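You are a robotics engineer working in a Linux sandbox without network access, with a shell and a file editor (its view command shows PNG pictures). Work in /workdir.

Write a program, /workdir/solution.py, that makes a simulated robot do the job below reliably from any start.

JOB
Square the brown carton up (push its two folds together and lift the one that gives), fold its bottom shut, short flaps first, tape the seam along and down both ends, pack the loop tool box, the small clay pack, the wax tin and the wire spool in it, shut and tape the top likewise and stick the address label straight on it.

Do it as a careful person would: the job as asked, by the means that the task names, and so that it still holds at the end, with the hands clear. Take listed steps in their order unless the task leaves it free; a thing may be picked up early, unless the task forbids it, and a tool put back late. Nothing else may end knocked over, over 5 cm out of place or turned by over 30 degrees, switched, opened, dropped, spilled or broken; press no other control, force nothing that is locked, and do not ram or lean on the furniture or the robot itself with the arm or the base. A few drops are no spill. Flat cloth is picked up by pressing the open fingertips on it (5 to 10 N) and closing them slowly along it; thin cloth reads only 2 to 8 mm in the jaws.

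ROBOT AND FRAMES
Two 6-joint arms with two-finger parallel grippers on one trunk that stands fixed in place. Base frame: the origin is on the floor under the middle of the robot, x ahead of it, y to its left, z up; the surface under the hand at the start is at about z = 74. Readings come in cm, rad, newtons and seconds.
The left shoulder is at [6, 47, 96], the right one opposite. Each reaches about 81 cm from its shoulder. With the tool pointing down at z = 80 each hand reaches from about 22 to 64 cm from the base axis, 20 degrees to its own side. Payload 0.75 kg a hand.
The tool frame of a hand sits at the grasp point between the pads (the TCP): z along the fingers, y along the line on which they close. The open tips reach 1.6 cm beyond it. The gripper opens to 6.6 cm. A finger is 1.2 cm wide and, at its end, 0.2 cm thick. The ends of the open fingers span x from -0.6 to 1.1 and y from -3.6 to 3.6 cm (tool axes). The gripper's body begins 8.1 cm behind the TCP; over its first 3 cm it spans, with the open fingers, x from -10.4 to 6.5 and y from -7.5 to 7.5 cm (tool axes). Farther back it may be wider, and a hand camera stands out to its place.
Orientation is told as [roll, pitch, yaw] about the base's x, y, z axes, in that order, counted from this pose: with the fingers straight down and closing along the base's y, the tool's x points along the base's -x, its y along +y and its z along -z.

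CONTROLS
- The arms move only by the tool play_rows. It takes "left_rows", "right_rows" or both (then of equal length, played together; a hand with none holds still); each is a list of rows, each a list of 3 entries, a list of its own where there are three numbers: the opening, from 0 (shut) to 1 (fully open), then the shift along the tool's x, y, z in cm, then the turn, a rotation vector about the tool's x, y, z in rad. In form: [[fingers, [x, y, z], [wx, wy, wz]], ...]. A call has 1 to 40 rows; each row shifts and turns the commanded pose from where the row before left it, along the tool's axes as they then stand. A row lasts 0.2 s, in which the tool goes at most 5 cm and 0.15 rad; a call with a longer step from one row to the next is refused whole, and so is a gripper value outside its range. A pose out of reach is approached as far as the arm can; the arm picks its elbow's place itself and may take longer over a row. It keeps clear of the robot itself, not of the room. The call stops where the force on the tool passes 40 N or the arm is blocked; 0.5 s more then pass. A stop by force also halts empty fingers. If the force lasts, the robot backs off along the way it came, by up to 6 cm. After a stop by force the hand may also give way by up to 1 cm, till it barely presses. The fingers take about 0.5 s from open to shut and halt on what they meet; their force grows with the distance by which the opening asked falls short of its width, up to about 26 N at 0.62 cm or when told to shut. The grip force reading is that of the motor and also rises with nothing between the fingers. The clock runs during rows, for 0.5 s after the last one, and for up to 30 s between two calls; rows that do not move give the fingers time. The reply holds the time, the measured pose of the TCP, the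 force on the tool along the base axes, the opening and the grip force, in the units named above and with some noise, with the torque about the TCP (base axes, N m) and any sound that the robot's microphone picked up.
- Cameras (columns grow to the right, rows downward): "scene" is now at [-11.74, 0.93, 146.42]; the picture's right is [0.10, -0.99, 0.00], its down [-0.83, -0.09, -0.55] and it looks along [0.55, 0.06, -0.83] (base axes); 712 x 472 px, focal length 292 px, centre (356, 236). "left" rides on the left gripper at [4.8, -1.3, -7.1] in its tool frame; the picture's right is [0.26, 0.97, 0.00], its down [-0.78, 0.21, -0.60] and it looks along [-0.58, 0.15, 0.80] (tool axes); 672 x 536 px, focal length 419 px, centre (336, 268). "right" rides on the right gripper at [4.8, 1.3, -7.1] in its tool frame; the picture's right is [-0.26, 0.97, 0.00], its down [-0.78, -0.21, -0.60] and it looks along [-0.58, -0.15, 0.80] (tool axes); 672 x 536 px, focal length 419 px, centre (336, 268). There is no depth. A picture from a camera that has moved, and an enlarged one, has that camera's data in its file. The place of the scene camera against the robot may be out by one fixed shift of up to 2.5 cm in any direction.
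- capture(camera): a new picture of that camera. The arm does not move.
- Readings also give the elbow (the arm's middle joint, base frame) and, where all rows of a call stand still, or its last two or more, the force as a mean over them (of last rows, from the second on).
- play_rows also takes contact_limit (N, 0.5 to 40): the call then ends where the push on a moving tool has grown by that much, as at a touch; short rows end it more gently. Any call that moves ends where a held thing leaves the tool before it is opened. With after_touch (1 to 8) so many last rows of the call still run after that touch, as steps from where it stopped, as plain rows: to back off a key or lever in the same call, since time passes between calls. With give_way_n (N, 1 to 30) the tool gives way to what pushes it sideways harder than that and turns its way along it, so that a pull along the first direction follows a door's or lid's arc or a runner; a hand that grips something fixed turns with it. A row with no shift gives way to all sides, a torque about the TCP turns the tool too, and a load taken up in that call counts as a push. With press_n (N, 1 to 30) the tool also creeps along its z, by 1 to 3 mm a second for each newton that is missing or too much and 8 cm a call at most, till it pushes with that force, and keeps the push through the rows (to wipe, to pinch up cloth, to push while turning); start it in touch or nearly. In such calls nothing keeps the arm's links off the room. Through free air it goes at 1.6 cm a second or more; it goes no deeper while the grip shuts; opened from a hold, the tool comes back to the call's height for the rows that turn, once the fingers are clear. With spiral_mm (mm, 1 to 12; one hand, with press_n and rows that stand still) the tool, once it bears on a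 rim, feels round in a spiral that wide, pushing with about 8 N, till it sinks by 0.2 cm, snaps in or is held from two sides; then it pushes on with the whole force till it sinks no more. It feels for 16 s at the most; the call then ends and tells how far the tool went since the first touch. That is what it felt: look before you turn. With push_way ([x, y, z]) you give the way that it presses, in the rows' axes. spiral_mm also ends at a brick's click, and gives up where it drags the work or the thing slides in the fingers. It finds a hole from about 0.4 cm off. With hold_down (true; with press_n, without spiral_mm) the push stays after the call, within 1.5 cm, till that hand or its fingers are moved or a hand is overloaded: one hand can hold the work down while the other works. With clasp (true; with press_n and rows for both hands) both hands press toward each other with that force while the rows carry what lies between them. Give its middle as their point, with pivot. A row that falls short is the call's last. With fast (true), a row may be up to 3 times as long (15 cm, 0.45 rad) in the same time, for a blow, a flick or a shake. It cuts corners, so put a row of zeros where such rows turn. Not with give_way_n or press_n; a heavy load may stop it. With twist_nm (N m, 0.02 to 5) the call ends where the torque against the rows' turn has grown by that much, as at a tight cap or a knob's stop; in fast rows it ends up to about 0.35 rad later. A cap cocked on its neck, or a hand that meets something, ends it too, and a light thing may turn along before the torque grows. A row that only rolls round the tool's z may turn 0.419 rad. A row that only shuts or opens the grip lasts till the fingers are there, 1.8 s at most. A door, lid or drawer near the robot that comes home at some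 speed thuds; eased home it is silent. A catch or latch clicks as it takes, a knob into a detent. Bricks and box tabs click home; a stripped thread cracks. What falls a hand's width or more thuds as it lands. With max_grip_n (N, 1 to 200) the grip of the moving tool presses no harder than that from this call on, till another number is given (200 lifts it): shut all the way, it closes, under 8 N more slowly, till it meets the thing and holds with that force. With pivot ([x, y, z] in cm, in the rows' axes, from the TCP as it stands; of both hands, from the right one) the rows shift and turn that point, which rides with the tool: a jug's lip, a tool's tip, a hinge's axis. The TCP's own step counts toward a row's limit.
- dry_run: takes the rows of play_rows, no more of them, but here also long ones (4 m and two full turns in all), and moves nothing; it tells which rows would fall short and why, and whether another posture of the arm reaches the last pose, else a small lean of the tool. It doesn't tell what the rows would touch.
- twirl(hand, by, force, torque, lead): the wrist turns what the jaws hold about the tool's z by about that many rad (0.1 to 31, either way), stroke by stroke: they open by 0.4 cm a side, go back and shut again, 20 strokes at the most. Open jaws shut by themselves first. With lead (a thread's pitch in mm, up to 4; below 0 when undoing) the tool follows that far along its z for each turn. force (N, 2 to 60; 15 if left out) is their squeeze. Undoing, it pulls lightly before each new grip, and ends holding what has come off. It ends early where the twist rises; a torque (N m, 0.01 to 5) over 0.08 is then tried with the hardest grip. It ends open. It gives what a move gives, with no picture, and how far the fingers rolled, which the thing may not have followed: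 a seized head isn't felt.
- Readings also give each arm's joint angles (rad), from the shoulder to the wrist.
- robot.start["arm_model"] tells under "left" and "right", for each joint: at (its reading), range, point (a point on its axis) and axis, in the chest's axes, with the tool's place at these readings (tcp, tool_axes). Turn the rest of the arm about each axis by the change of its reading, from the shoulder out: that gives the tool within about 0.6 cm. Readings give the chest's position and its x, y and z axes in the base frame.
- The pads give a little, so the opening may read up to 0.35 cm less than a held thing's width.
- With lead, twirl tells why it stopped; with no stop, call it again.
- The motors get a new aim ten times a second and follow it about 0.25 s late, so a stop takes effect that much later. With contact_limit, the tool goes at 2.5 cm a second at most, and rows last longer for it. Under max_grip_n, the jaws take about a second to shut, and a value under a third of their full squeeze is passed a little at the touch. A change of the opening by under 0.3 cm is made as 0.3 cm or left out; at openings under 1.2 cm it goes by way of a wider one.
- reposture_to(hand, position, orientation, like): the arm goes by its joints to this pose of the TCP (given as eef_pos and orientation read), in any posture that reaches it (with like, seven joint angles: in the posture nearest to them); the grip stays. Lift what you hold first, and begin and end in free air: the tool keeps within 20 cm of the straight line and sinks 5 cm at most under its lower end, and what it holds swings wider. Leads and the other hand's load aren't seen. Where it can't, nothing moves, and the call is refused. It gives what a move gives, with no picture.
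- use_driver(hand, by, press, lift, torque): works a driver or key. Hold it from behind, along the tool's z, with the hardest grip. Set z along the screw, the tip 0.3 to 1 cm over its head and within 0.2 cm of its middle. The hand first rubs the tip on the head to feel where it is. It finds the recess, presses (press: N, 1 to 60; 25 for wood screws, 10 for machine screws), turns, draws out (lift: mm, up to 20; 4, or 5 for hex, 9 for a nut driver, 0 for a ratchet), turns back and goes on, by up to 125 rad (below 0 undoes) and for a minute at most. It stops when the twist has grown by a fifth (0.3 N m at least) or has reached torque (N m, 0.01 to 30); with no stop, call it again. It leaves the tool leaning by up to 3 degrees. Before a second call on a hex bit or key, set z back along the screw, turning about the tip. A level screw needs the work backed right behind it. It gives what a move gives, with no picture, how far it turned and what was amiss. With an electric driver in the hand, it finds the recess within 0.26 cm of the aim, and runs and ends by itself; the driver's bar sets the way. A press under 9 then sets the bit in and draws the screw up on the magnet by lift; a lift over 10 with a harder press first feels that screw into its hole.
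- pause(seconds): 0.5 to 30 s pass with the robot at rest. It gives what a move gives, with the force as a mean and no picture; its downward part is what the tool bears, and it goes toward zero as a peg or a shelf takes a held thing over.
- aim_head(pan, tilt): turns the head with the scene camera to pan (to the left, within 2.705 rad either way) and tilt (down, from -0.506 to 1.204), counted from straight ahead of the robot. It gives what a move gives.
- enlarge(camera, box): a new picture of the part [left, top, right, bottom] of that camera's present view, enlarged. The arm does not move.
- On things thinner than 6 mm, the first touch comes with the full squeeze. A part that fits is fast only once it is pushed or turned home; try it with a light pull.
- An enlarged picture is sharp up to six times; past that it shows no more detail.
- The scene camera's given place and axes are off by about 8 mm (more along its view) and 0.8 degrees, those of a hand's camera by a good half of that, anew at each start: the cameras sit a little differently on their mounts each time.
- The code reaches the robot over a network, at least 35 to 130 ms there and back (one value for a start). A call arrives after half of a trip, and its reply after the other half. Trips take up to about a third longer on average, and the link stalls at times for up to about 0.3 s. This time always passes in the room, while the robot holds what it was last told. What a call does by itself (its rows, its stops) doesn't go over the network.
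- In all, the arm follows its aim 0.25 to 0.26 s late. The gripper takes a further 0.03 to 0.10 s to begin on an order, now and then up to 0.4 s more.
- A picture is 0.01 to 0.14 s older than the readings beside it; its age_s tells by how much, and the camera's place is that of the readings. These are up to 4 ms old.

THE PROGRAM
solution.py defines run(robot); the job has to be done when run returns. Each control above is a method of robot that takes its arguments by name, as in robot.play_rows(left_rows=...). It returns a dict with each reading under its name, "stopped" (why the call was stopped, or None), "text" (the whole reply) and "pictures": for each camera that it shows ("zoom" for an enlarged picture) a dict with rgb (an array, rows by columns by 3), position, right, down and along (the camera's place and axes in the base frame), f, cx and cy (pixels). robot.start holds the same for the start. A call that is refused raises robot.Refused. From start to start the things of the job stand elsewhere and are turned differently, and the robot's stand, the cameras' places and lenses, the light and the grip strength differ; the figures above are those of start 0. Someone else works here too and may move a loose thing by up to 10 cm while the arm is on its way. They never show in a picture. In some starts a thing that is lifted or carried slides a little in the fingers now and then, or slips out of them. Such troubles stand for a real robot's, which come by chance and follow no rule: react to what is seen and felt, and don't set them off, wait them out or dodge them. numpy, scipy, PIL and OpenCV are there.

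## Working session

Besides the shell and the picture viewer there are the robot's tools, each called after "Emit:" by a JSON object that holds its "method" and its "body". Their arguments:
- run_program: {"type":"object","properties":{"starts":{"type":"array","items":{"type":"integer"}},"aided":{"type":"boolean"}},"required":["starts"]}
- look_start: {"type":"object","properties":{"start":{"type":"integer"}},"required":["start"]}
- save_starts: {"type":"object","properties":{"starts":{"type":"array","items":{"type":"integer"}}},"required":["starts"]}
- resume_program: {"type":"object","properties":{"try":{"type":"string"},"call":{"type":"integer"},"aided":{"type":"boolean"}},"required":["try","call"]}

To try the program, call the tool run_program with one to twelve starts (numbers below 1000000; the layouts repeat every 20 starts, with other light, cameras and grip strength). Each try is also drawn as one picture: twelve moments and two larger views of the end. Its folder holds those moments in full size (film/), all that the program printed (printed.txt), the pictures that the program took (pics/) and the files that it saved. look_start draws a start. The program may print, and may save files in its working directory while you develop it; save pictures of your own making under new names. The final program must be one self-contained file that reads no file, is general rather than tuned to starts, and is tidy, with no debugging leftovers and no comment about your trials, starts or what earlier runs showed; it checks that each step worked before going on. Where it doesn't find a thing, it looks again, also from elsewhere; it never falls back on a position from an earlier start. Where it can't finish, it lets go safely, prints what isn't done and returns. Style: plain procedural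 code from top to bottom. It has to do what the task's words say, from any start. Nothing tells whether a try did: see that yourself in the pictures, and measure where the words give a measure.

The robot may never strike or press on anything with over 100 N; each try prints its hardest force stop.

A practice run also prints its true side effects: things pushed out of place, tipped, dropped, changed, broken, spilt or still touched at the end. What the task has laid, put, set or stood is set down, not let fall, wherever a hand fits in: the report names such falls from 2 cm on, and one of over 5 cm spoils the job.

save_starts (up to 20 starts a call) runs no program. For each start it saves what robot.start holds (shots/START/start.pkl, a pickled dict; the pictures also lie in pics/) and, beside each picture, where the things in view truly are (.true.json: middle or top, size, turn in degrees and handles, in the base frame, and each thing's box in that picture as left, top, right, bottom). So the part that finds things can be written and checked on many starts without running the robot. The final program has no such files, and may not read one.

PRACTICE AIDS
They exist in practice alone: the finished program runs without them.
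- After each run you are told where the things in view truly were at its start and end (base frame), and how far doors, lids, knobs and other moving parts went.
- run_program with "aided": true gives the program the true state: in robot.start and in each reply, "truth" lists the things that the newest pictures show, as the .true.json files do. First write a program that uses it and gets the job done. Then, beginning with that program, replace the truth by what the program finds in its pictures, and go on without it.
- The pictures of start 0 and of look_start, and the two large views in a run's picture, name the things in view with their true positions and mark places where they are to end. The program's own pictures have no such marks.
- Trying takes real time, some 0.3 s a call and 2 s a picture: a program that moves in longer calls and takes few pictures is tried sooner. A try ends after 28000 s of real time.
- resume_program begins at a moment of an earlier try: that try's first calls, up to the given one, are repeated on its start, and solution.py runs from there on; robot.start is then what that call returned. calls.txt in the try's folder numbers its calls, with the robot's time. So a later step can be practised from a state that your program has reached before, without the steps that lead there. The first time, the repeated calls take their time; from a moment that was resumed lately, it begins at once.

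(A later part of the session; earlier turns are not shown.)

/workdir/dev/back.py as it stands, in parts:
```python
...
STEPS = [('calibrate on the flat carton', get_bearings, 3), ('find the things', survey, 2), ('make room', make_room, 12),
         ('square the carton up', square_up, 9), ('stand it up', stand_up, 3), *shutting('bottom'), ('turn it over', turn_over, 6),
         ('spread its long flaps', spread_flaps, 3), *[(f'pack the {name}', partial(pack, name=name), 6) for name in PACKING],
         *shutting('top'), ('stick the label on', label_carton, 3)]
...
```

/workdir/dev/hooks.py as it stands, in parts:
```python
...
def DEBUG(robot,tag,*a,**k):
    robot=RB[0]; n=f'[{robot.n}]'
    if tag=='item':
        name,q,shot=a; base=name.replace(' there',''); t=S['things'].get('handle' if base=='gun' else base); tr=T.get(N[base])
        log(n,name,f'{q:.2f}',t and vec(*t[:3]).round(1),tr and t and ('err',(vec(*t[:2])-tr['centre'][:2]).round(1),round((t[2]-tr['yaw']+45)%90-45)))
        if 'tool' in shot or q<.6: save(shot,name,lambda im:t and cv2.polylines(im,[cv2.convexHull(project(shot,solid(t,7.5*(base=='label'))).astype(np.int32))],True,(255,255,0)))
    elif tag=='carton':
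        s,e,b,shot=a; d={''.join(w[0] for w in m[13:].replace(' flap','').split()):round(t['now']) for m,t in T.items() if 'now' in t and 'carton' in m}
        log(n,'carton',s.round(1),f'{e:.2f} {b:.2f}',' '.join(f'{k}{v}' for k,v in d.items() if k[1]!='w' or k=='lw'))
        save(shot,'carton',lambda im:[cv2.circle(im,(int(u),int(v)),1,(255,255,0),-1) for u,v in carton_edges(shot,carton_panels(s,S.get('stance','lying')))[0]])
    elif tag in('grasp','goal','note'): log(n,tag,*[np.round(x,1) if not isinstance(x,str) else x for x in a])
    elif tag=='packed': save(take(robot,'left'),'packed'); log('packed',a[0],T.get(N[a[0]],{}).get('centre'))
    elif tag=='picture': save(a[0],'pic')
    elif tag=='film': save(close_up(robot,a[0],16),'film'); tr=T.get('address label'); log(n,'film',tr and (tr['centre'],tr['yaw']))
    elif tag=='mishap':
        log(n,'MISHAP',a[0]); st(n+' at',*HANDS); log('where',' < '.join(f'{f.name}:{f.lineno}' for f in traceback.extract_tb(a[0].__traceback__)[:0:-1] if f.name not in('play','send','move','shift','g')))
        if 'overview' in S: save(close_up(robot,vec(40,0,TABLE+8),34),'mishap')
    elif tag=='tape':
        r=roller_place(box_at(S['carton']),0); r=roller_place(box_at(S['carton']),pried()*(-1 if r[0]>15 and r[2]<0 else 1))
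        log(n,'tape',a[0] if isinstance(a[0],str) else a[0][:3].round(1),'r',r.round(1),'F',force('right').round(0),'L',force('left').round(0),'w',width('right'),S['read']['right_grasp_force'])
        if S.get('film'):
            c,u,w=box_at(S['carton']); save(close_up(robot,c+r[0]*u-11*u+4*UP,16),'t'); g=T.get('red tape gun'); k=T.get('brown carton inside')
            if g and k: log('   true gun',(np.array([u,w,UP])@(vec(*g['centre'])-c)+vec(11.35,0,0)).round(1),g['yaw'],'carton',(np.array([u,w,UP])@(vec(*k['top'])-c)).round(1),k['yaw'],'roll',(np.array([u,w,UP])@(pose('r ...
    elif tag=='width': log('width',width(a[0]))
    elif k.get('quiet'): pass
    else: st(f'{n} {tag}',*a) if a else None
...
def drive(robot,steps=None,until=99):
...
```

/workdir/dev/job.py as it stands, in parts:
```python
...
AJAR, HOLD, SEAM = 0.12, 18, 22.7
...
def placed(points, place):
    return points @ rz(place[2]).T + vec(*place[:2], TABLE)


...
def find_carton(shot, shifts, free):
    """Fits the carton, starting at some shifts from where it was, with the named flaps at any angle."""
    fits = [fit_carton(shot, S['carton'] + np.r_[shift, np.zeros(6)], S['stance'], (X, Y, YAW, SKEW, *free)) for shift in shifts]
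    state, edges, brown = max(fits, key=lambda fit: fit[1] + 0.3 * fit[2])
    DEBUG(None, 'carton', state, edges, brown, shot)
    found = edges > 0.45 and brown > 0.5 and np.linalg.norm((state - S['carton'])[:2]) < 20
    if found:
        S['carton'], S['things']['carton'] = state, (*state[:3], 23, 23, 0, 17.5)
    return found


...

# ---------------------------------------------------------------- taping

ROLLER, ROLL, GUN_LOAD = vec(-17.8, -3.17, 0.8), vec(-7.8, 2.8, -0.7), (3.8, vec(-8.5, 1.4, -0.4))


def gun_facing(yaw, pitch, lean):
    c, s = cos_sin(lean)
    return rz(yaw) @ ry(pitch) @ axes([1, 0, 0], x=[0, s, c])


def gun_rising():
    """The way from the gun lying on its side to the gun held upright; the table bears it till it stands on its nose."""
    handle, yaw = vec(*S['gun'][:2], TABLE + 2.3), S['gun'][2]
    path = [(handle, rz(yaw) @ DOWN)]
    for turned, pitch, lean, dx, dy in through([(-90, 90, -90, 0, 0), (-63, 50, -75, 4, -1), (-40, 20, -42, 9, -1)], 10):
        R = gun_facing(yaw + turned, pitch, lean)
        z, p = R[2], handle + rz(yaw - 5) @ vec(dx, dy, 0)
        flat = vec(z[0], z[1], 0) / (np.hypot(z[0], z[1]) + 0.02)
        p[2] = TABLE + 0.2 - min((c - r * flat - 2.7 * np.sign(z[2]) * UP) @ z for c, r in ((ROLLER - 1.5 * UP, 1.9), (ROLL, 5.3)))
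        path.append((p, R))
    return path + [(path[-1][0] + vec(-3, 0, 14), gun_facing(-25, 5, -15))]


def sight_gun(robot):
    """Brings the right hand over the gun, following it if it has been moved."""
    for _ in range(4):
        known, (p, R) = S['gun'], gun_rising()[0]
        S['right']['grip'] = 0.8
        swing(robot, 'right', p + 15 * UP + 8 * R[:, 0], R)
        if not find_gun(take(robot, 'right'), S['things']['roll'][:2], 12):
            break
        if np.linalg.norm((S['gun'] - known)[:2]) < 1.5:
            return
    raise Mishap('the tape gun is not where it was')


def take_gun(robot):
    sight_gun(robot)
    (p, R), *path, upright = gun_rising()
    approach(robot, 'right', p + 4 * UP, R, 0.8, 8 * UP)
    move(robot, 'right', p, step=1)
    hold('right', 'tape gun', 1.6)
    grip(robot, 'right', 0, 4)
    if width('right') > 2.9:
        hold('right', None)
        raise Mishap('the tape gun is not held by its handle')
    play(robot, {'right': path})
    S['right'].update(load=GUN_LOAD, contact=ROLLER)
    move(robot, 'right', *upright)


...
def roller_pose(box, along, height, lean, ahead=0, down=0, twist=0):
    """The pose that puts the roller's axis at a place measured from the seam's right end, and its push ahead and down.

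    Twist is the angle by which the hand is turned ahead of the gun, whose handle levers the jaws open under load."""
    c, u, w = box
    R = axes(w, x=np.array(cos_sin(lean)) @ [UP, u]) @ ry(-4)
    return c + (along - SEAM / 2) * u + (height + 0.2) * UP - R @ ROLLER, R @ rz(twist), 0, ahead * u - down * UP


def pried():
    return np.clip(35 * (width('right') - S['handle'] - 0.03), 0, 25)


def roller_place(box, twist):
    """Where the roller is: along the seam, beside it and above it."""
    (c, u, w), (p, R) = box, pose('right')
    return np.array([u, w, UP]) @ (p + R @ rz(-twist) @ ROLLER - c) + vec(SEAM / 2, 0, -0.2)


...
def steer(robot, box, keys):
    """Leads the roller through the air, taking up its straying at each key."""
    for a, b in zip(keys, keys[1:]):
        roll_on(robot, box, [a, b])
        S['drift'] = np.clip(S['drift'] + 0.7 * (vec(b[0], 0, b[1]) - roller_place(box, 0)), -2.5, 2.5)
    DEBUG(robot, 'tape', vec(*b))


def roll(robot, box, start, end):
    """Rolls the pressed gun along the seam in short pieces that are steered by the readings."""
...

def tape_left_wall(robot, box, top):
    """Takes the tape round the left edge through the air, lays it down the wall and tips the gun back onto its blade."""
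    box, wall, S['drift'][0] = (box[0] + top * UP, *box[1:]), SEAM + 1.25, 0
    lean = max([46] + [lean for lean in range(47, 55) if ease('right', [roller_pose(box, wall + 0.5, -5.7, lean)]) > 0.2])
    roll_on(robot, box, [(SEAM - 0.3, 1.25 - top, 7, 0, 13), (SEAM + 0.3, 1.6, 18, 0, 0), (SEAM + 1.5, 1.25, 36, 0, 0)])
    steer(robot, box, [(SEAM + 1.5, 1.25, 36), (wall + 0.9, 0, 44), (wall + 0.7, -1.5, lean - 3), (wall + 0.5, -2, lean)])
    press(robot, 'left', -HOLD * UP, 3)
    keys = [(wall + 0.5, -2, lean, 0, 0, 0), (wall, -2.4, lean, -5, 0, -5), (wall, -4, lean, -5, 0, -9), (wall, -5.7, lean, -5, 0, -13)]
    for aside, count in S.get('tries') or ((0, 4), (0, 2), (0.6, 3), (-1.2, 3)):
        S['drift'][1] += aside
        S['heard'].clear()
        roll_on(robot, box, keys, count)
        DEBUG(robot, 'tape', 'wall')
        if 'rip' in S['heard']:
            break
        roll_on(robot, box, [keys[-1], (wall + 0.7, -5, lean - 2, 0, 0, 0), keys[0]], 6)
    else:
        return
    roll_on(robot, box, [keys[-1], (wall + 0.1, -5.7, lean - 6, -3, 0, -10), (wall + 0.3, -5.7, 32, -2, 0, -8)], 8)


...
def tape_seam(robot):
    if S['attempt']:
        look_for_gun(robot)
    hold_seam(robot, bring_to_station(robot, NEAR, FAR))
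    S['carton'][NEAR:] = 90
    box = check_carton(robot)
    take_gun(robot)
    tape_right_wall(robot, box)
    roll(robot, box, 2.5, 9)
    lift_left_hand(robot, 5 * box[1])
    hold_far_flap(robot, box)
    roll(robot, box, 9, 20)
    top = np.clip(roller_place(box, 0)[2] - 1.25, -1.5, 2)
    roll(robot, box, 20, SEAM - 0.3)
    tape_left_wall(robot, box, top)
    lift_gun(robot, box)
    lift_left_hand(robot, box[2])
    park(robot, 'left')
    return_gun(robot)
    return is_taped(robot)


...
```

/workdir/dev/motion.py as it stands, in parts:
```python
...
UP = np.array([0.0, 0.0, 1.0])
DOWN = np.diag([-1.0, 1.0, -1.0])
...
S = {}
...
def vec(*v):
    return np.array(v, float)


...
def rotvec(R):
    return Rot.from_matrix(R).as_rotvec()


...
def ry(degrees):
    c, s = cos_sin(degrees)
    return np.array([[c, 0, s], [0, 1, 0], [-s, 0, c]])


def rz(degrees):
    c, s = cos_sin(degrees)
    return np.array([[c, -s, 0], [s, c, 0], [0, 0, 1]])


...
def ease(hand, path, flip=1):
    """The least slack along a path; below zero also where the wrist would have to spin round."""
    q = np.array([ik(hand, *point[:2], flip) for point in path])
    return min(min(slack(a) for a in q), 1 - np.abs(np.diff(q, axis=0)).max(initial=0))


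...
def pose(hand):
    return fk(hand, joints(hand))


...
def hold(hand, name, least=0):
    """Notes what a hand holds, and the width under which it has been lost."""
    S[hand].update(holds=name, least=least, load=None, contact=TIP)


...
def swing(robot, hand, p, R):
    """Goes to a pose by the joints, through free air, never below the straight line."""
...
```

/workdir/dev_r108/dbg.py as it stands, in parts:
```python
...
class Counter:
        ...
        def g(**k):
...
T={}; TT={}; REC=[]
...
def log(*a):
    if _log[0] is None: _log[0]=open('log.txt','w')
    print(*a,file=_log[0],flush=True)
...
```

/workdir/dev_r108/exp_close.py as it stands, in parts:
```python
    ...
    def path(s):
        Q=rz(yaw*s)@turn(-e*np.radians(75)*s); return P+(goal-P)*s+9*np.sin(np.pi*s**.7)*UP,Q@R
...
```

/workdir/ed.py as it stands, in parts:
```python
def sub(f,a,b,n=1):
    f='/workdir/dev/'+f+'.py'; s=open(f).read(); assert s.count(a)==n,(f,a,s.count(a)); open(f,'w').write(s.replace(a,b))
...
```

```bash
cd /workdir && cat ed.py && cat > /tmp/e.py <<'E'
from ed import *
f='dev/job.py'
sub(f,"""ROLLER, ROLL, GUN_LOAD = vec(-17.8, -3.17, 0.8), vec(-7.8, 2.8, -0.7), (3.8, vec(-8.5, 1.4, -0.4))
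""","""ROLLER, ROLL, GUN_LOAD = vec(-17.8, -3.17, 0.8), vec(-7.8, 2.8, -0.7), (3.8, vec(-8.4, 1.4, -2.2))
SLANT = ry(12)
""")
sub(f,"""# ---------------------------------------------------------------- taping
""","""# ---------------------------------------------------------------- taping
# The gun's axes: x up its handle, y toward its roll, z across it. The hand grips the handle at a slant to them.
""")
sub(f,"    return path + [(path[-1][0] + vec(-3, 0, 14), gun_facing(-25, 5, -15))]","    return [(p, R @ SLANT) for p, R in path + [(path[-1][0] + vec(-3, 0, 14), gun_facing(-25, 5, -15))]]")
sub(f,"""        known, (p, R) = S['gun'], gun_rising()[0]
        S['right']['grip'] = 0.8
        swing(robot, 'right', p + 15 * UP + 8 * R[:, 0], R)""","""        known, S['right']['grip'] = S['gun'], 0.8
        swing(robot, 'right', placed(vec(-8, 0, 17.3), known), rz(known[2]) @ DOWN)""")
sub(f,"contact=ROLLER)","contact=SLANT.T @ ROLLER)")
sub(f,"R @ rz(twist), 0,","R @ rz(twist) @ SLANT, 0,")
sub(f,"p + R @ rz(-twist) @ ROLLER","p + R @ SLANT.T @ rz(-twist) @ ROLLER")
sub(f,"""    lean = max([46] + [lean for lean in range(47, 55) if ease('right', [roller_pose(box, wall + 0.5, -5.7, lean)]) > 0.2])
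""","""    lean = max([52] + [lean for lean in range(53, 63) if ease('right', [roller_pose(box, wall + 0.5, -5.7, lean)]) > 0.07])
""")
sub(f,"(SEAM + 1.5, 1.25, 36), (wall + 0.9, 0, 44), (wall + 0.7, -1.5, lean - 3)","(SEAM + 1.5, 1.25, 36), (wall + 0.9, 0, 47), (wall + 0.7, -1.5, lean - 3)")
sub(f,"S.get('tries') or ((0, 4), (0, 2), (0.6, 3), (-1.2, 3))","((0, 4), (0, 2), (0.6, 3), (-1.2, 3))")
sub(f,"found = edges > 0.45","found = edges > 0.4")
f='dev/hooks.py'
sub(f,"pose('right')[1]@ROLL-c)+vec(11.35,0,0)).round(1))","pose('right')[1]@SLANT.T@ROLL-c)+vec(11.35,0,0)).round(1),'handle',g.get('handles') and (np.array([u,w,UP])@(vec(*g['handles'][0])-c)+vec(11.35,0,0)).round(1),'tilt',g.get('tilt'),'tcp',(np.array([u,w,UP])@(pose('right')[0]-c)+vec(11.35,0,0)).round(1))")
E
PYTHONPATH=/workdir python3 /tmp/e.py; python3 dev/mock.py "[0,2,6,11,16]"
cat > solution.py <<'E'
import sys; sys.path.insert(0,'/workdir/dev')
from hooks import *
lg=job.lift_gun
def lift(robot,box):
    lg(robot,box)
    low=(box[0]-7.1*UP,*box[1:]); a=S['right']['sent']
    for lean in (54,58,62):
        rows=[]; b=a
        for c in (roller_pose(low,10,8,20),roller_pose(low,SEAM+1.7,-2,lean),roller_pose(low,SEAM+1.3,-5.7,lean),roller_pose(low,10,8,0),roller_pose(low,-5,8,-32),roller_pose(low,-3.2,-5.5,-32)):
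            rows.append([0,(b[1].T@(c[0]-b[0])).tolist(),rotvec(b[1].T@c[1]).tolist()]); b=c
        try: log('DRY',lean,robot.dry_run(right_rows=rows)['text'][:600])
        except Exception as e: log('DRY',e)
job.lift_gun=lift
def tape(r): S['film']=1; return tape_seam(r)
def run(robot): drive(robot,STEPS[:7]+[('tape',tape,1)]+STEPS[8:9])
E
cat dev/dbg.py
```

```text
def sub(f,a,b,n=1):
    f='/workdir/dev/'+f+'.py'; s=open(f).read(); assert s.count(a)==n,(f,a,s.count(a)); open(f,'w').write(s.replace(a,b))
def redef(f,name,text):
    import re
    f='/workdir/dev/'+f+'.py'; s=open(f).read(); a=s.index('\ndef '+name+'(')+1
    m=re.compile(r'\n\n\n(?=\S)').search(s,a); b=m.start()+1 if m else len(s)
    t=text.strip('\n')
    open(f,'w').write(s[:a]+t+'\n'+s[b:] if t else s[:a]+s[b+2:])
The carton is packed, taped and labelled.
0 calls 447 rows 4372 skew 0 overbend/r:reach-0.25 press_long_flaps/l:hi50.06
The carton is packed, taped and labelled.
2 calls 445 rows 4326 skew -15 tape_right_wall/r:lo30.02
The carton is packed, taped and labelled.
6 calls 445 rows 4306 skew 0 press_long_flaps/l:hi50.06
The carton is packed, taped and labelled.
11 calls 460 rows 4371 skew 0 tape_right_wall/r:lo30.02
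The carton is packed, taped and labelled.
16 calls 446 rows 4329 skew 0 push_open/l:sing-0.05 overbend/l:sing-0.05 press_long_flaps/l:hi50.06
import pickle,json,os,sys,traceback
import numpy as np
from vision import *
np.set_printoptions(precision=2,suppress=True,linewidth=200)
def force(h): return np.array(S['read'][h+'_contact_force'])
class Counter:
    def __init__(s,robot,n=0): s._r=robot; s.n=n; s.start=robot.start; s.Refused=robot.Refused
    def __getattr__(s,name):
        f=getattr(s._r,name)
        def g(**k):
            s.n+=1
            try: r=f(**k)
            except s.Refused as e: log(f'  [{s.n}] REFUSED',name,str(e)[:150]); raise
            if 'truth' in r: T.clear(); T.update({t['name']:t for t in r['truth']}); TT.update(T)
            if r.get('stopped'): log(f'  [{s.n}] STOP',r['stopped'][:150])
            extra=[l for l in r['text'].split('\n') if l and not l.startswith(('left_','right_','time_s','chest','head pan','right joints','left joints','stopped','stops so','taken')) and 'times; it has' not in l and 'the force is the mean' not in l]
            if extra and name!='dry_run': log(f'  [{s.n}] TEXT',extra)
            if name=='play_rows':
                REC.append((s.n,S.get('step'),*[(tip(h),S[h]['aim'][0]+S[h]['aim'][1]@TIP,np.array(r[h+'_contact_force']),r[h+'_width']) for h in HANDS if not note(r) is None]))
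            return r
        return g
T={}; TT={}; REC=[]
_log=[None]
def log(*a):
    if _log[0] is None: _log[0]=open('log.txt','w')
    print(*a,file=_log[0],flush=True)
def st(tag,*hands):
    for h in hands or HANDS:
        p,R=pose(h); a=S[h]['aim']
        log(tag,h[0],'tip',tip(h).round(1),'e',(p-a[0]).round(1),'er',np.degrees(rotvec(R@a[1].T)).round(0),'F',force(h).round(0),'w',width(h),'q',joints(h).round(1))
def keep(p,name):
    os.makedirs('s',exist_ok=True)
    cv2.imwrite(f's/{name}.png',p['rgb'][:,:,::-1]); pickle.dump(({k:v for k,v in p.items() if k!='rgb'},dict(T),{k:S.get(k) for k in ('carton','stance','things','station')}),open(f's/{name}.pkl','wb'))
def fetch(f):
    p,t,*s=pickle.load(open(f[:-4]+'.pkl','rb')); p['rgb']=cv2.imread(f)[:,:,::-1].copy(); p['T']=t; p['S']=s and s[0]; return pTraceback (most recent call last):
  File "/tmp/e.py", line 3, in <module>
    sub(f,"""ROLLER, ROLL, GUN_LOAD = vec(-17.8, -3.17, 0.8), vec(-7.8, 2.8, -0.7), (3.8, vec(-8.5, 1.4, -0.4))
    ~~~^^^^^^^^^^^^^^^^^^^^^^^^^^^^^^^^^^^^^^^^^^^^^^^^^^^^^^^^^^^^^^^^^^^^^^^^^^^^^^^^^^^^^^^^^^^^^^^^^^^^^^^^
    ""","""ROLLER, ROLL, GUN_LOAD = vec(-17.8, -3.17, 0.8), vec(-7.8, 2.8, -0.7), (3.8, vec(-8.4, 1.4, -2.2))
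    ^^^^^^^^^^^^^^^^^^^^^^^^^^^^^^^^^^^^^^^^^^^^^^^^^^^^^^^^^^^^^^^^^^^^^^^^^^^^^^^^^^^^^^^^^^^^^^^^^^^^^^^^^
    SLANT = ry(12)
    ^^^^^^^^^^^^^^
    """)
    ^^^^
  File "/workdir/ed.py", line 2, in sub
    f='/workdir/dev/'+f+'.py'; s=open(f).read(); assert s.count(a)==n,(f,a,s.count(a)); open(f,'w').write(s.replace(a,b))
                                 ~~~~^^^
FileNotFoundError: [Errno 2] No such file or directory: '/workdir/dev/dev/job.py.py'
```

```bash
cd /workdir && sed -i "s#f='dev/job.py'#f='job'#; s#f='dev/hooks.py'#f='hooks'#" /tmp/e.py && PYTHONPATH=/workdir python3 /tmp/e.py; python3 dev/mock.py "[0,2,6,11,16]"
```

```text
The carton is packed, taped and labelled.
0 calls 447 rows 4382 skew 0 overbend/r:reach-0.25 press_long_flaps/l:hi50.06
The carton is packed, taped and labelled.
2 calls 445 rows 4334 skew -15 
The carton is packed, taped and labelled.
6 calls 445 rows 4314 skew 0 press_long_flaps/l:hi50.06
The carton is packed, taped and labelled.
11 calls 460 rows 4379 skew 0 
The carton is packed, taped and labelled.
16 calls 446 rows 4337 skew 0 push_open/l:sing-0.05 overbend/l:sing-0.05 press_long_flaps/l:hi50.06
```

Emit:
{"method": "resume_program", "body": {"try": "108_start27", "call": 297, "aided": true}}

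```text
start 27: the program ran to its end; ended at 878 s after 127 calls; force stops 0; side effects: none; picture: runs/110_start27/film.png
truly, at the start (base frame, cm): brown carton middle [40.6, -8.0, 74.2], turned -65.0 degrees; loop tool box middle [40.3, 17.1, 75.2], turned -104.0 degrees; brown carton inside top [36.8, -9.8, 81.8], turned -65.0 degrees; small clay pack middle [50.1, 35.9, 75.6], turned -172.0 degrees; wax tin middle [29.6, 9.2, 75.3], turned 97.0 degrees; wire spool middle [30.0, 25.2, 75.7], turned -90.0 degrees; address label middle [53.6, 18.6, 81.5], turned -54.0 degrees; label feeder middle [55.7, 20.1, 77.7], turned -54.0 degrees; brown carton left bottom flap middle [31.7, -8.3, 74.8], turned to 0.0 degrees (shut 90.0, open 0.0); brown carton front bottom flap middle [32.8, -11.7, 74.2], turned to 0.0 degrees (shut 90.0, open 0.0); lid middle [41.0, 47.5, 84.6], turned -90.0 degrees; brown carton left wall middle [39.1, -4.8, 74.8], turned to 2.0 degrees (shut 90.0, open 0.0); brown carton left top flap middle [46.6, -1.4, 74.8], turned to 0.0 degrees (shut 90.0, open 0.0); shellac tub middle [41.0, 47.5, 79.4], turned -90.0 degrees; brown carton back bottom flap middle [39.1, -25.3, 75.1], turned to 0.0 degrees (shut 90.0, open 0.0); brown carton front top flap middle [48.4, -4.4, 74.2], turned to 0.0 degrees (shut 90.0, open 0.0)
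truly, at the end (base frame, cm): brown carton middle [40.8, -8.2, 79.0], turned -79.0 degrees; loop tool box middle [41.5, 20.7, 75.2], turned -99.0 degrees; small clay pack middle [50.1, 35.9, 75.6], turned -172.0 degrees; wax tin middle [37.3, 31.6, 75.3], turned 156.0 degrees; wire spool middle [30.0, 25.2, 75.7], turned -90.0 degrees; address label middle [53.6, 18.6, 81.5], turned -54.0 degrees; lid middle [41.0, 47.5, 84.6], turned -90.0 degrees; lid middle [41.0, -67.0, 84.6], turned -90.0 degrees; shellac tub middle [41.0, 47.5, 79.4], turned -90.0 degrees; clay slip tub middle [41.0, -67.0, 79.4], turned -90.0 degrees; red tape gun middle [45.7, -43.3, 76.9], turned 4.0 degrees; brown carton right top flap middle [35.5, -20.9, 87.2], turned to 0.1 degrees (shut 90.0, open 0.0)
truly, parts that move: brown carton left bottom flap turns from 90 (shut) to 0 (open) degrees: 0 at the start, 0 to 95.1 on the way, 91.4 at the end; brown carton front bottom flap turns from 90 (shut) to 0 (open) degrees: 0 at the start, 0 to 90.5 on the way, 90.3 at the end; brown carton left wall turns from 90 (shut) to 0 (open) degrees: 2 at the start, 2 to 87.5 on the way, 87.5 at the end; brown carton left top flap turns from 90 (shut) to 0 (open) degrees: 0 at the start, 0 to 0 on the way, -0 at the end; brown carton back bottom flap turns from 90 (shut) to 0 (open) degrees: 0 at the start, 0 to 90.4 on the way, 90.3 at the end; brown carton front top flap turns from 90 (shut) to 0 (open) degrees: 0 at the start, 0 to 1.6 on the way, 1 at the end; brown carton right wall turns from 90 (shut) to 0 (open) degrees: 87.5 at the start, 87.5 to 87.5 on the way, 87.5 at the end; brown carton right bottom flap turns from 90 (shut) to 0 (open) degrees: 93.2 at the start, 91.4 to 93.4 on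 the way, 91.4 at the end
```

```bash
cd /workdir; grep -v "^ *File" runs/110_start27/log.txt | sed 's/  */ /g; s/ q \[.*//; s/ er \[[^]]*\]//; s/array//g' | cut -c1-330 | grep -v heard
```

```text
[300] carton [ 33.2 -10.7 10.6 -1.7 53.5 51. 102.5 102.5] 0.64 0.95 rb93
[307] carton [ 33.2 -10.7 9.9 -1.7 90. 90. 90. 90. ] 0.53 0.91 lb95 lw88 fb90 bb90 rb93 lt0 ft1
[310] gun 0.66 [ 35.1 -46.1 3.2] None
[321] tape [ -1.6 -4.5 -32. ] r [-1.8 0.3 -4.3] F [-2. -6. -2.] L [ 1. -2. 18.] w 2.17 24.7
 true gun [-12.6 -0.4 4.6] 100.0 carton [ 0.7 -0.2 -0.6] -80.0 roll [-12.2 -0.7 1.4] handle [-16.1 -0.4 13.4] tilt 90 tcp [-13.9 0.5 9.4]
[323] tape wall r [ 2.2 -0.3 6.7] F [ -0. 2. -10.] L [ 1. -3. 17.] w 2.2 24.8
 true gun [-10.3 -0.4 11.6] 96.0 carton [ 0.7 -0.2 -0.6] -80.0 roll [-9.2 -1.1 9.3] handle [-15.8 -0.7 19.3] tilt 92 tcp [-13.1 0.2 16.5]
[326] tape down r [2.5 0.1 2.8] F [ 1. -1. 17.] L [ 1. -4. 16.] w 2.17 24.9
 true gun [-0.9 -0.7 15.9] -46.0 carton [ 0.7 -0.3 -0.6] -80.0 roll [-2.4 -1.1 13.6] handle [ 1.5 -1.2 25.1] tilt 93 tcp [ 1.2 -0.1 21.1]
[330] tape [9. 1.2 7. ] r [8.9 0. 2.7] F [-1. -6. 13.] L [ 1. -2. 17.] w 2.17 25.1
 true gun [ 5.6 -1.1 15.9] -83.0 carton [ 0.7 -0.3 -0.6] -80.0 roll [ 4.1 -1.2 13.5] handle [ 8.2 -1. 25. ] tilt 90 tcp [ 7.8 -0.2 20.9]
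[343] tape [20. 1.2 7. ] r [20.1 -0. 2.6] F [-1. -7. 12.] L [ 2. -1. 16.] w 2.17 24.8
[345] tape [22.4 1.2 7. ] r [22.5 -0.8 0.7] F [-1. -1. -3.] L [ 1. -0. 15.] w 2.24 24.8
 true gun [19.9 -1.5 13.6] -133.0 carton [ 0.7 -0.3 -0.6] -80.0 roll [18.1 -1.5 11.6] handle [22. -1. 22.9] tilt 87 tcp [21.7 -0.2 19. ]
[350] tape [24.4 -2. 62. ] r [24.8 -0. -0.6] F [-1. -5. -2.] L [ 1. -0. 15.] w 2.2 24.8
 true gun [33.4 -1. 10. ] -80.0 carton [ 0.7 -0.3 -0.6] -80.0 roll [30.5 -1. 9.7] handle [42.1 -0.9 13.8] tilt 90 tcp [38.7 0.1 11.1]
[353] tape wall r [25.4 0.1 -5.9] F [-1. 4. -2.] L [ 2. 0. 20.] w 2.73 25.1
 true gun [32.4 -0.5 5.7] -80.0 carton [ 0.7 -0.3 -0.6] -80.0 roll [29.5 -0.7 7.8] handle [40.7 -0.6 10.2] tilt 86 tcp [37.7 0.4 7.6]
DRY 54 every row is in reach
DRY 58 every row is in reach
DRY 62 every row is in reach
[374] carton [ 33.4 -10.7 9.9 -1.7 90. 90. 90. 90. ] 0.58 1.00 rb93
[375] note tint [3.7 3.7 3.7 3.6 3.6 3.7 3.8 3.8 3.9]
[378] note tint [2.3 2.5 2.5]
[382] note tint [3.4 3.3 3.4]
== done 7 tape tries 1 call 383 t 789.5
[386] note stances [86.7 77.3 71.4]
[389] carton [ 33.2 -10.6 10.1 -1.5 90. 90. 90. 90. ] 0.58 0.99 rb93
[398] clasp l tip [30.9 1.2 84.9] e [0.4 0.2 0.2] F [-2. 14. 4.] w 0.88
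[398] clasp r tip [ 34.9 -21.7 84.6] e [-0. -0.2 -0. ] F [ 0. -18. 3.] w 6.58
[403] note stances [79.9 86.5 70.6]
[406] carton [ 32.8 -10.4 10.8 -2.2 90. 90. 90. 90. ] 0.58 1.00 
[416] clasp l tip [28.5 0.7 81.9] e [0. 0.2 0.3] F [-2. 11. 2.] w 0.88
[416] clasp r tip [ 33. -22. 81.7] e [ 0.1 -0.1 0.1] F [ -3. -14. 8.] w 6.54
[421] note stances [83.9 76.5 88.6]
[424] carton [ 33.6 -10.1 10.4 2.8 0. 0. 0. 0. ] 0.63 0.99 rt0
== done 8 turn it over tries 3 call 424 t 877.7
```

```bash
cd /workdir && cat > /tmp/e.py <<'E'
from ed import *
f='job'
sub(f,"(height + 0.2) * UP - R @ ROLLER,","(height + 0.2) * UP - R @ S['roller'],")
sub(f,"rz(-twist) @ ROLLER - c)","rz(-twist) @ S['roller'] - c)")
sub(f,"""    hold('right', 'tape gun', 1.6)
""","""    hold('right', 'tape gun', 1.6)
    S['roller'] = ROLLER
""")
sub(f,"def tape_left_wall(robot, box, top):","def tape_left_wall(robot, box):")
sub(f,"box, wall, S['drift'][0] = (box[0] + top * UP, *box[1:]), SEAM + 1.25, 0","wall, S['drift'][0] = SEAM + 1.25, 0")
sub(f,"[(SEAM - 0.3, 1.25 - top, 7, 0, 13), (SEAM + 0.3, 1.6, 18, 0, 0), (SEAM + 1.5, 1.25, 36, 0, 0)]","[(SEAM - 0.3, 1.25, 7, 0, 13), (SEAM + 0.3, 2, 18, 0, 0), (SEAM + 1.5, 1.6, 36, 0, 0)]")
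sub(f,"steer(robot, box, [(SEAM + 1.5, 1.25, 36), (wall + 0.9, 0, 47)","steer(robot, box, [(SEAM + 1.5, 1.6, 36), (wall + 0.9, 0.3, 47)")
sub(f,"""    roll(robot, box, 2.5, 9)
""","""    roll(robot, box, 2.5, 9)
    S['roller'] = ROLLER - vec(np.clip(roller_place(box, pried())[2] - 1.6, -1, 1.5), 0, 0)
""")
sub(f,"""    roll(robot, box, 9, 20)
    top = np.clip(roller_place(box, 0)[2] - 1.25, -1.5, 2)
    roll(robot, box, 20, SEAM - 0.3)
    tape_left_wall(robot, box, top)
""","""    roll(robot, box, 9, SEAM - 0.5)
    tape_left_wall(robot, box)
""")
sub(f,"[(SEAM - 0.3, 1.25, 7, 0, 13)","[(SEAM - 0.5, 1.25, 7, 0, 13)")
E
PYTHONPATH=/workdir python3 /tmp/e.py; python3 dev/mock.py "[2]"
cat > solution.py <<'E'
import sys; sys.path.insert(0,'/workdir/dev')
from hooks import *
def run(robot): drive(robot)
E
echo "110_start27 8" > resume.txt; sed -n 1,260p dev/vision.py
```

```text
The carton is packed, taped and labelled.
2 calls 445 rows 4334 skew -15 
from motion import *

LENGTH, WIDTH, WALL, SHORT_WALL, FLAP, BOARD = 22.0, 15.0, 9.6, 8.8, 7.62, 0.35
LENS = {'left': vec(4.8, -1.3, -7.1), 'right': vec(4.8, 1.3, -7.1)}
FACING = {'left': axes([-0.58, 0.15, 0.8], x=[0.26, 0.97, 0]), 'right': axes([-0.58, -0.15, 0.8], x=[-0.26, 0.97, 0])}


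# ---------------------------------------------------------------- pictures

def camera_pose(camera, shot, offset=None, mount=None):
    """Where a camera truly was for a picture, given the errors of the joints and of its mount."""
    place, R = shot['position'], axes(shot['along'], x=shot['right'])
    mount = S[camera]['mount'] if mount is None else mount
    if camera == 'scene':
        return place + mount[:3], turn(mount[3:]) @ R
    offset = S[camera]['offset'] if offset is None else offset
    (p0, R0), (p1, R1) = shot['tool'], fk(camera, shot['joints'] + offset)
    return p1 + R1 @ (R0.T @ (place - p0) + mount[:3]), R1 @ turn(mount[3:]) @ R0.T @ R


def take(robot, camera, box=None):
    if camera in HANDS:
        note(robot.pause(seconds=0.5))
    if box is None:
        shot = dict(note(robot.capture(camera=camera))['pictures'][camera])
    else:
        shot = dict(note(robot.enlarge(camera=camera, box=box))['pictures']['zoom'])
    if camera in HANDS:
        shot.update(tool=read_pose(camera), joints=read_joints(camera))
    shot['pose'] = camera_pose(camera, shot)
    return shot


def project(shot, points, at=None):
    place, R = shot['pose'] if at is None else at
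    d = (np.asarray(points, float) - place) @ R
    return shot['f'] * d[..., :2] / np.maximum(d[..., 2:], 0.5) + vec(shot['cx'], shot['cy'])


def close_up(robot, centre, radius):
    """An enlarged picture of the scene camera round a point."""
    whole = S['overview']
    u, v = project(whole, centre)
    r = radius * whole['f'] / ((centre - whole['pose'][0]) @ whole['pose'][1][:, 2])
    rows, columns = whole['rgb'].shape[:2]
    box = np.clip([u - 1.5 * r, v - r, u + 1.5 * r, v + r], 0, [columns, rows, columns, rows])
    return take(robot, 'scene', [int(b) for b in box])


def plan_view(shot, image, z, centre, radius):
    """An image as if all lay at height z and was seen from above, and the place of each half centimetre in it."""
    steps = np.arange(-radius, radius, 0.5)
    grid = np.stack(np.meshgrid(centre[0] + steps, centre[1] + steps, z, indexing='ij'), -1)[:, :, 0]
    uv = project(shot, grid).astype(np.float32) - 0.5
    return cv2.remap(image, uv[..., 0], uv[..., 1], cv2.INTER_LINEAR, borderValue=np.nan), grid


def find_edges(shot, channel, points, along, inward, reach, at=None, least=0.06):
    """Seeks the step in a channel across each point of a model's edges: image points, normals, found."""
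    uv = project(shot, points, at)
    tangent = project(shot, points + 0.1 * along, at) - uv
    normal = tangent[:, ::-1] * vec(-1, 1) / np.linalg.norm(tangent, axis=1, keepdims=True)
    normal *= -np.sign(((project(shot, points + 0.1 * inward, at) - uv) * normal).sum(1, keepdims=True))
    steps = np.arange(-reach - 2, reach + 2.01, 0.25)
    probes = uv[:, None] + steps[None, :, None] * normal[:, None] - 0.5
    values = map_coordinates(channel, [probes[..., 1], probes[..., 0]], order=1, cval=np.nan)
    steps = steps[4:-4]
    fall = np.nan_to_num(values[:, :-8] - values[:, 8:]) * (1 - 0.3 * np.abs(steps) / reach)
    peak = fall.max(1, keepdims=True)
    near = np.clip(fall.argmax(1)[:, None] + np.arange(-4, 5), 0, len(steps) - 1)
    share = np.maximum(np.take_along_axis(fall, near, 1) - 0.5 * peak, 0) + 1e-9
    return uv + normal * ((steps[near] * share).sum(1) / share.sum(1))[:, None], normal, peak[:, 0] > least


def edge_points(edges, spacing=1.2):
    """Points, directions and inward directions along edges given as (from, to, inward)."""
    rows = []
    for a, b, inward in np.array(edges, float):
        count = max(2, int(np.linalg.norm(b - a) / spacing))
        rows += [(a + (b - a) * t, unit(b - a), inward) for t in np.arange(1, count + 1) / (count + 1)]
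    return np.array(rows).transpose(1, 0, 2)


def climb(score, x, steps, halvings):
    """Pattern search for the greatest score; a step of zero keeps that value fixed."""
    x, best = np.array(x, float), score(x)
    for size in 0.5 ** np.arange(halvings + 1):
        for _ in range(12):
            start = x
            for step in np.diag(steps)[np.nonzero(steps)[0]] * size:
                best, x = max([(best, x)] + [(score(y), y) for y in (x + step, x - step)], key=first)
            if x is start:
                break
            best, x = max([(best, x), (score(2 * x - start), 2 * x - start)], key=first)
    return x, best


def paint(shot, image, solids, value):
    """Fills the outlines of convex solids, each given by its corners."""
    for corners in solids:
        uv = np.clip(project(shot, corners) - 0.5, -3000, 3000)
        cv2.fillConvexPoly(image, cv2.convexHull((16 * uv).astype(np.int32)), value, shift=4)
    return image


def covered(shot, image, solids):
    """The sum and the mean of an image over the outlines of some solids."""
    mask = paint(shot, np.zeros(image.shape, np.uint8), solids, 1)
    mean = cv2.mean(image, mask)[0]
    return mean * cv2.countNonZero(mask), mean


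def balanced(shot):
    """The picture in units of the grey table's colour."""
    grid = np.stack(np.meshgrid(np.arange(30, 62), np.arange(-40, 42), TABLE), -1).reshape(-1, 3)
    rgb = cv2.GaussianBlur(shot['rgb'].astype(np.float32), (0, 0), 0.8)
    uv = project(shot, grid).astype(int)
    some = rgb[tuple(uv[((uv >= 0) & (uv < rgb.shape[1::-1])).all(1)].T[::-1])]
    grey = some[np.ptp(some, axis=1) < 0.28 * some.mean(1)]
    if len(grey) < 20:
        return rgb / 90
    level = grey.mean(1)
    return rgb / np.median(grey[np.abs(level / np.percentile(level, 72) - 1.05) < 0.2], axis=0)


def ramp(image, low, high):
    return np.clip(2 * (image - low) / (high - low) - 1, -1, 1).astype(np.float32)


def colours(shot):
    """For each colour, an image that runs from -1 where it is surely absent to 1 where it surely is."""
    if 'colours' not in shot:
        rgb = balanced(shot)
        level = rgb.mean(2)
        r, g, b = np.moveaxis(rgb / (level[..., None] + 0.15), 2, 0)
        bright, warm = ramp(level, 1.35, 1.75), ramp(r - b, 0.12, 0.28)
        red, green = ramp(r - 1.7 * g, 0, 0.5), ramp(g - np.maximum(r, b), 0.1, 0.3)
        blue = np.minimum(ramp(b - np.maximum(r, g), 0.25, 0.6), ramp(rgb[..., 2], 0.4, 0.8))
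        shot['colours'] = dict(
            red=np.maximum(red, np.minimum(bright, 0)), green=np.maximum(green, np.minimum(bright, 0)),
            blue=np.maximum(blue, np.minimum(bright, 0)), orange=ramp(r - b, 0.85, 1.2),
            cream=np.minimum(np.maximum(bright, np.minimum(warm, 0.5)), -np.maximum(green, ramp(r - 2.2 * g, 0, 0.5))),
            white=np.minimum(ramp(level, 0.4, 2), ramp(r - b, 0.6, 0.3)),
            yellow=np.minimum(ramp(g - b, 0.5, 0.8), ramp(r - g, 0.6, 0.4)),
            brown=np.maximum(ramp(r - b, 0.2, 0.5), -np.clip((level - 0.35) / 0.25, 0.1, 1)),
            shades=np.dstack([np.log(level + 0.1), 0.7 * (r - b)]))
    return shot['colours']


# ---------------------------------------------------------------- the flat carton and the calibration

def flat_model(place):
    """The edges of the flaps that lie on top of the flat carton at (x, y, yaw) of its middle."""
    edges, half, slot = [], (LENGTH + WIDTH) / 2, 0.27
    for s in (1, -1):
        for a, b, root, za, zb in ((WIDTH - half + slot, half - slot, WALL / 2, 1.22, 1.22),
                                   (slot - half, WIDTH - half - slot, SHORT_WALL / 2, 0.71, 1.21)):
            near, far = s * root, s * (root + FLAP)
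            edges += [((a, near, za), (a, far, za), (1, 0, 0)), ((b, near, zb), (b, far, zb), (-1, 0, 0)),
                      ((a, far, za), (b, far, zb), (0, -s, 0))]
    points, along, inward = edge_points(edges) @ rz(place[2]).T
    return points + vec(place[0], place[1], TABLE), along, inward


def spot_flat(shot, guess=(42, -15, -90), radius=45, turns=90):
    """The rough (x, y, yaw) of the flat carton in a picture, or None."""
    rgb = cv2.GaussianBlur(shot['rgb'].astype(np.float32), (0, 0), 1.5)
    brown, grid = plan_view(shot, np.where(rgb.sum(2) > 60, (rgb[..., 0] - rgb[..., 2]) / (rgb.sum(2) + 40), np.nan), TABLE + 1, guess, radius)
    if np.isfinite(brown).sum() < 3000:
        return None
    score = np.nan_to_num(ramp(brown - np.nanpercentile(brown, 15), 0.05, 0.11))
    u, v = np.meshgrid(*[np.arange(-26, 26.1, 0.5)] * 2, indexing='ij')
    best = (0, None)
    for yaw in guess[2] + np.arange(-turns, turns, 2):
        c, s = cos_sin(yaw)
        out = np.maximum(np.abs(c * u + s * v) - (LENGTH + WIDTH) / 2, np.abs(c * v - s * u) - WALL / 2 - FLAP)
        shape = ((out < 0) * 1.0 - (out >= 0) * (out < 3)).astype(np.float32)
        match = cv2.filter2D(score, -1, shape, borderType=cv2.BORDER_CONSTANT)
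        k = np.unravel_index(match.argmax(), match.shape)
        if match[k] > best[0]:
            best = (match[k], vec(*grid[k][:2], yaw))
    return best[1] if best[0] > 2000 else None


def redness(shot):
    return (shot['rgb'][..., 0].astype(np.float32) - shot['rgb'][..., 2]) / 300


def find_flat(robot, guess):
    for radius in (23, 34):
        shot = close_up(robot, vec(*guess[:2], TABLE), radius)
        place = spot_flat(shot, guess, radius + 17, 2 * radius)
        if place is None:
            continue
        for reach in (12, 6, 3):
            uv, normal, found = find_edges(shot, redness(shot), *flat_model(place), reach)
            place = least_squares(lambda x: ((project(shot, flat_model(x)[0]) - uv) * normal).sum(1) * found, place, loss='cauchy').x
        if found.sum() > 50:
            return place
    raise Mishap('the flat carton was not found')


def flat_sighting(shot, rough):
    """Matches the flat carton's edges in a picture from a camera whose place is only roughly known."""
    rough = spot_flat(shot, rough, 32, 14)
    if rough is None:
        return None
    model, (place, R), x = flat_model(rough), shot['pose'], np.zeros(6)
    for reach in (16, 10, 6, 4, 3, 3):
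        uv, normal, found = find_edges(shot, redness(shot), *model, reach, (place + x[:3], turn(x[3:] / 30) @ R))

        def misfit(x):
            return ((project(shot, model[0], (place + x[:3], turn(x[3:] / 30) @ R)) - uv) * normal).sum(1)
        x = least_squares(lambda x: np.r_[misfit(x)[found], x * (1 if reach > 8 else 0.1)], x, loss='cauchy', f_scale=max(0.3, reach / 8)).x
    found &= np.abs(misfit(x)) < 1
    return (uv, normal, found) if found.sum() > 60 else None


def viewpoints(hand, centre, count):
    """Reachable poses from which a hand's camera sees a point, with the wrist in many postures."""
    dice, pool = np.random.default_rng(0), []
    for _ in range(1500):
        sight = unit([dice.uniform(-0.6, 0.8), dice.uniform(-0.3, 1.2) * SIGN[hand], -1])
        R = axes(sight, x=[0.3, 1, 0.1]) @ rz(dice.uniform(0, 360)) @ rx(-9) @ FACING[hand].T
        p = centre - sight * dice.uniform(32, 42) - R @ LENS[hand]
        q = ik(hand, p, R)
        free = p[2] > TABLE + 20 and 22 < p[0] < 52 and np.linalg.norm((p - SHOULDER[hand])[:2]) > 27
        if free and slack(q) > 0.15 and q[4] < 1.7 and abs(q[3]) < 1.6 and abs(q[5]) < 2.5:
            pool.append((q, p, R))
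    chosen = pool[:1]
    while len(chosen) < count:
        chosen.append(max(pool, key=lambda a: min(np.linalg.norm((a[0] - b[0]) * vec(2, 2, 1, 1, 2, 1)) for b in chosen)))
    return [(p, R) for _, p, R in sorted(chosen, key=lambda a: a[0][5])]


def gather_views(robot, rough):
    centre = vec(rough[0], rough[1], TABLE + 1)
    views = [('scene', close_up(robot, centre, 21))]
    for hand in HANDS:
        for p, R in viewpoints(hand, centre, 9):
            try:
                swing(robot, hand, p, R)
            except (Mishap, robot.Refused):
                rest(hand)
                continue
            views.append((hand, take(robot, hand)))
        park(robot, hand)
    return views


def fit_errors(views, rough):
    """The errors of the joints and cameras, and the flat carton's place, that best explain the views."""
    def unpack(y):
        errors = {'scene': dict(mount=np.r_[1.5 * y[24:27], np.radians(0.6) * y[27:30]])}
        for hand, z in zip(HANDS, (y[:12], y[12:24])):
            errors[hand] = dict(offset=np.radians([0.7, 0.4, 0.4, 3, 3, 3]) * z[:6],
                                mount=np.r_[FACING[hand] @ (vec(0.3, 0.3, 0.8) * z[6:9]), np.radians(0.3) * z[9:]])
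        return errors, rough + vec(3, 3, 5) * y[30:]

    def distances(y):
```

Emit:
{"method": "resume_program", "body": {"try": "110_start27", "call": 424, "aided": true}}

```text
start 27: the program ran to its end; ended at 1596 s after 351 calls; force stops 0; side effects: none; picture: runs/111_start27/film.png
truly, at the start (base frame, cm): brown carton middle [40.6, -8.0, 74.2], turned -65.0 degrees; loop tool box middle [40.3, 17.1, 75.2], turned -104.0 degrees; brown carton inside top [36.8, -9.8, 81.8], turned -65.0 degrees; small clay pack middle [50.1, 35.9, 75.6], turned -172.0 degrees; wax tin middle [29.6, 9.2, 75.3], turned 97.0 degrees; wire spool middle [30.0, 25.2, 75.7], turned -90.0 degrees; address label middle [53.6, 18.6, 81.5], turned -54.0 degrees; label feeder middle [55.7, 20.1, 77.7], turned -54.0 degrees; brown carton left bottom flap middle [31.7, -8.3, 74.8], turned to 0.0 degrees (shut 90.0, open 0.0); brown carton front bottom flap middle [32.8, -11.7, 74.2], turned to 0.0 degrees (shut 90.0, open 0.0); lid middle [41.0, 47.5, 84.6], turned -90.0 degrees; brown carton left wall middle [39.1, -4.8, 74.8], turned to 2.0 degrees (shut 90.0, open 0.0); brown carton left top flap middle [46.6, -1.4, 74.8], turned to 0.0 degrees (shut 90.0, open 0.0); shellac tub middle [41.0, 47.5, 79.4], turned -90.0 degrees; brown carton back bottom flap middle [39.1, -25.3, 75.1], turned to 0.0 degrees (shut 90.0, open 0.0); brown carton front top flap middle [48.4, -4.4, 74.2], turned to 0.0 degrees (shut 90.0, open 0.0)
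truly, at the end (base frame, cm): brown carton middle [40.4, -8.3, 79.0], turned -79.0 degrees; address label middle [30.2, -9.8, 84.0], turned -173.0 degrees; lid middle [41.0, 47.5, 84.6], turned -90.0 degrees; lid middle [41.0, -67.0, 84.6], turned -90.0 degrees; shellac tub middle [41.0, 47.5, 79.4], turned -90.0 degrees; clay slip tub middle [41.0, -67.0, 79.4], turned -90.0 degrees; red tape gun middle [48.2, -43.3, 76.9], turned 5.0 degrees
truly, parts that move: brown carton left bottom flap turns from 90 (shut) to 0 (open) degrees: 0 at the start, 0 to 95.1 on the way, 89.7 at the end; brown carton front bottom flap turns from 90 (shut) to 0 (open) degrees: 0 at the start, 0 to 90.5 on the way, 90 at the end; brown carton left wall turns from 90 (shut) to 0 (open) degrees: 2 at the start, 2 to 87.6 on the way, 87.5 at the end; brown carton left top flap turns from 90 (shut) to 0 (open) degrees: 0 at the start, 0 to 160 on the way, 97.2 at the end; brown carton back bottom flap turns from 90 (shut) to 0 (open) degrees: 0 at the start, 0 to 90.4 on the way, 90 at the end; brown carton front top flap turns from 90 (shut) to 0 (open) degrees: 0 at the start, -47.2 to 90.4 on the way, 90.3 at the end; brown carton right bottom flap turns from 90 (shut) to 0 (open) degrees: 93.2 at the start, 89.7 to 93.4 on the way, 89.7 at the end; brown carton back wall turns from 90 (shut) to 0 (open) degrees: 92.5 at the start, 92.4 to 92.5 on the way, 92.5 at the end
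```

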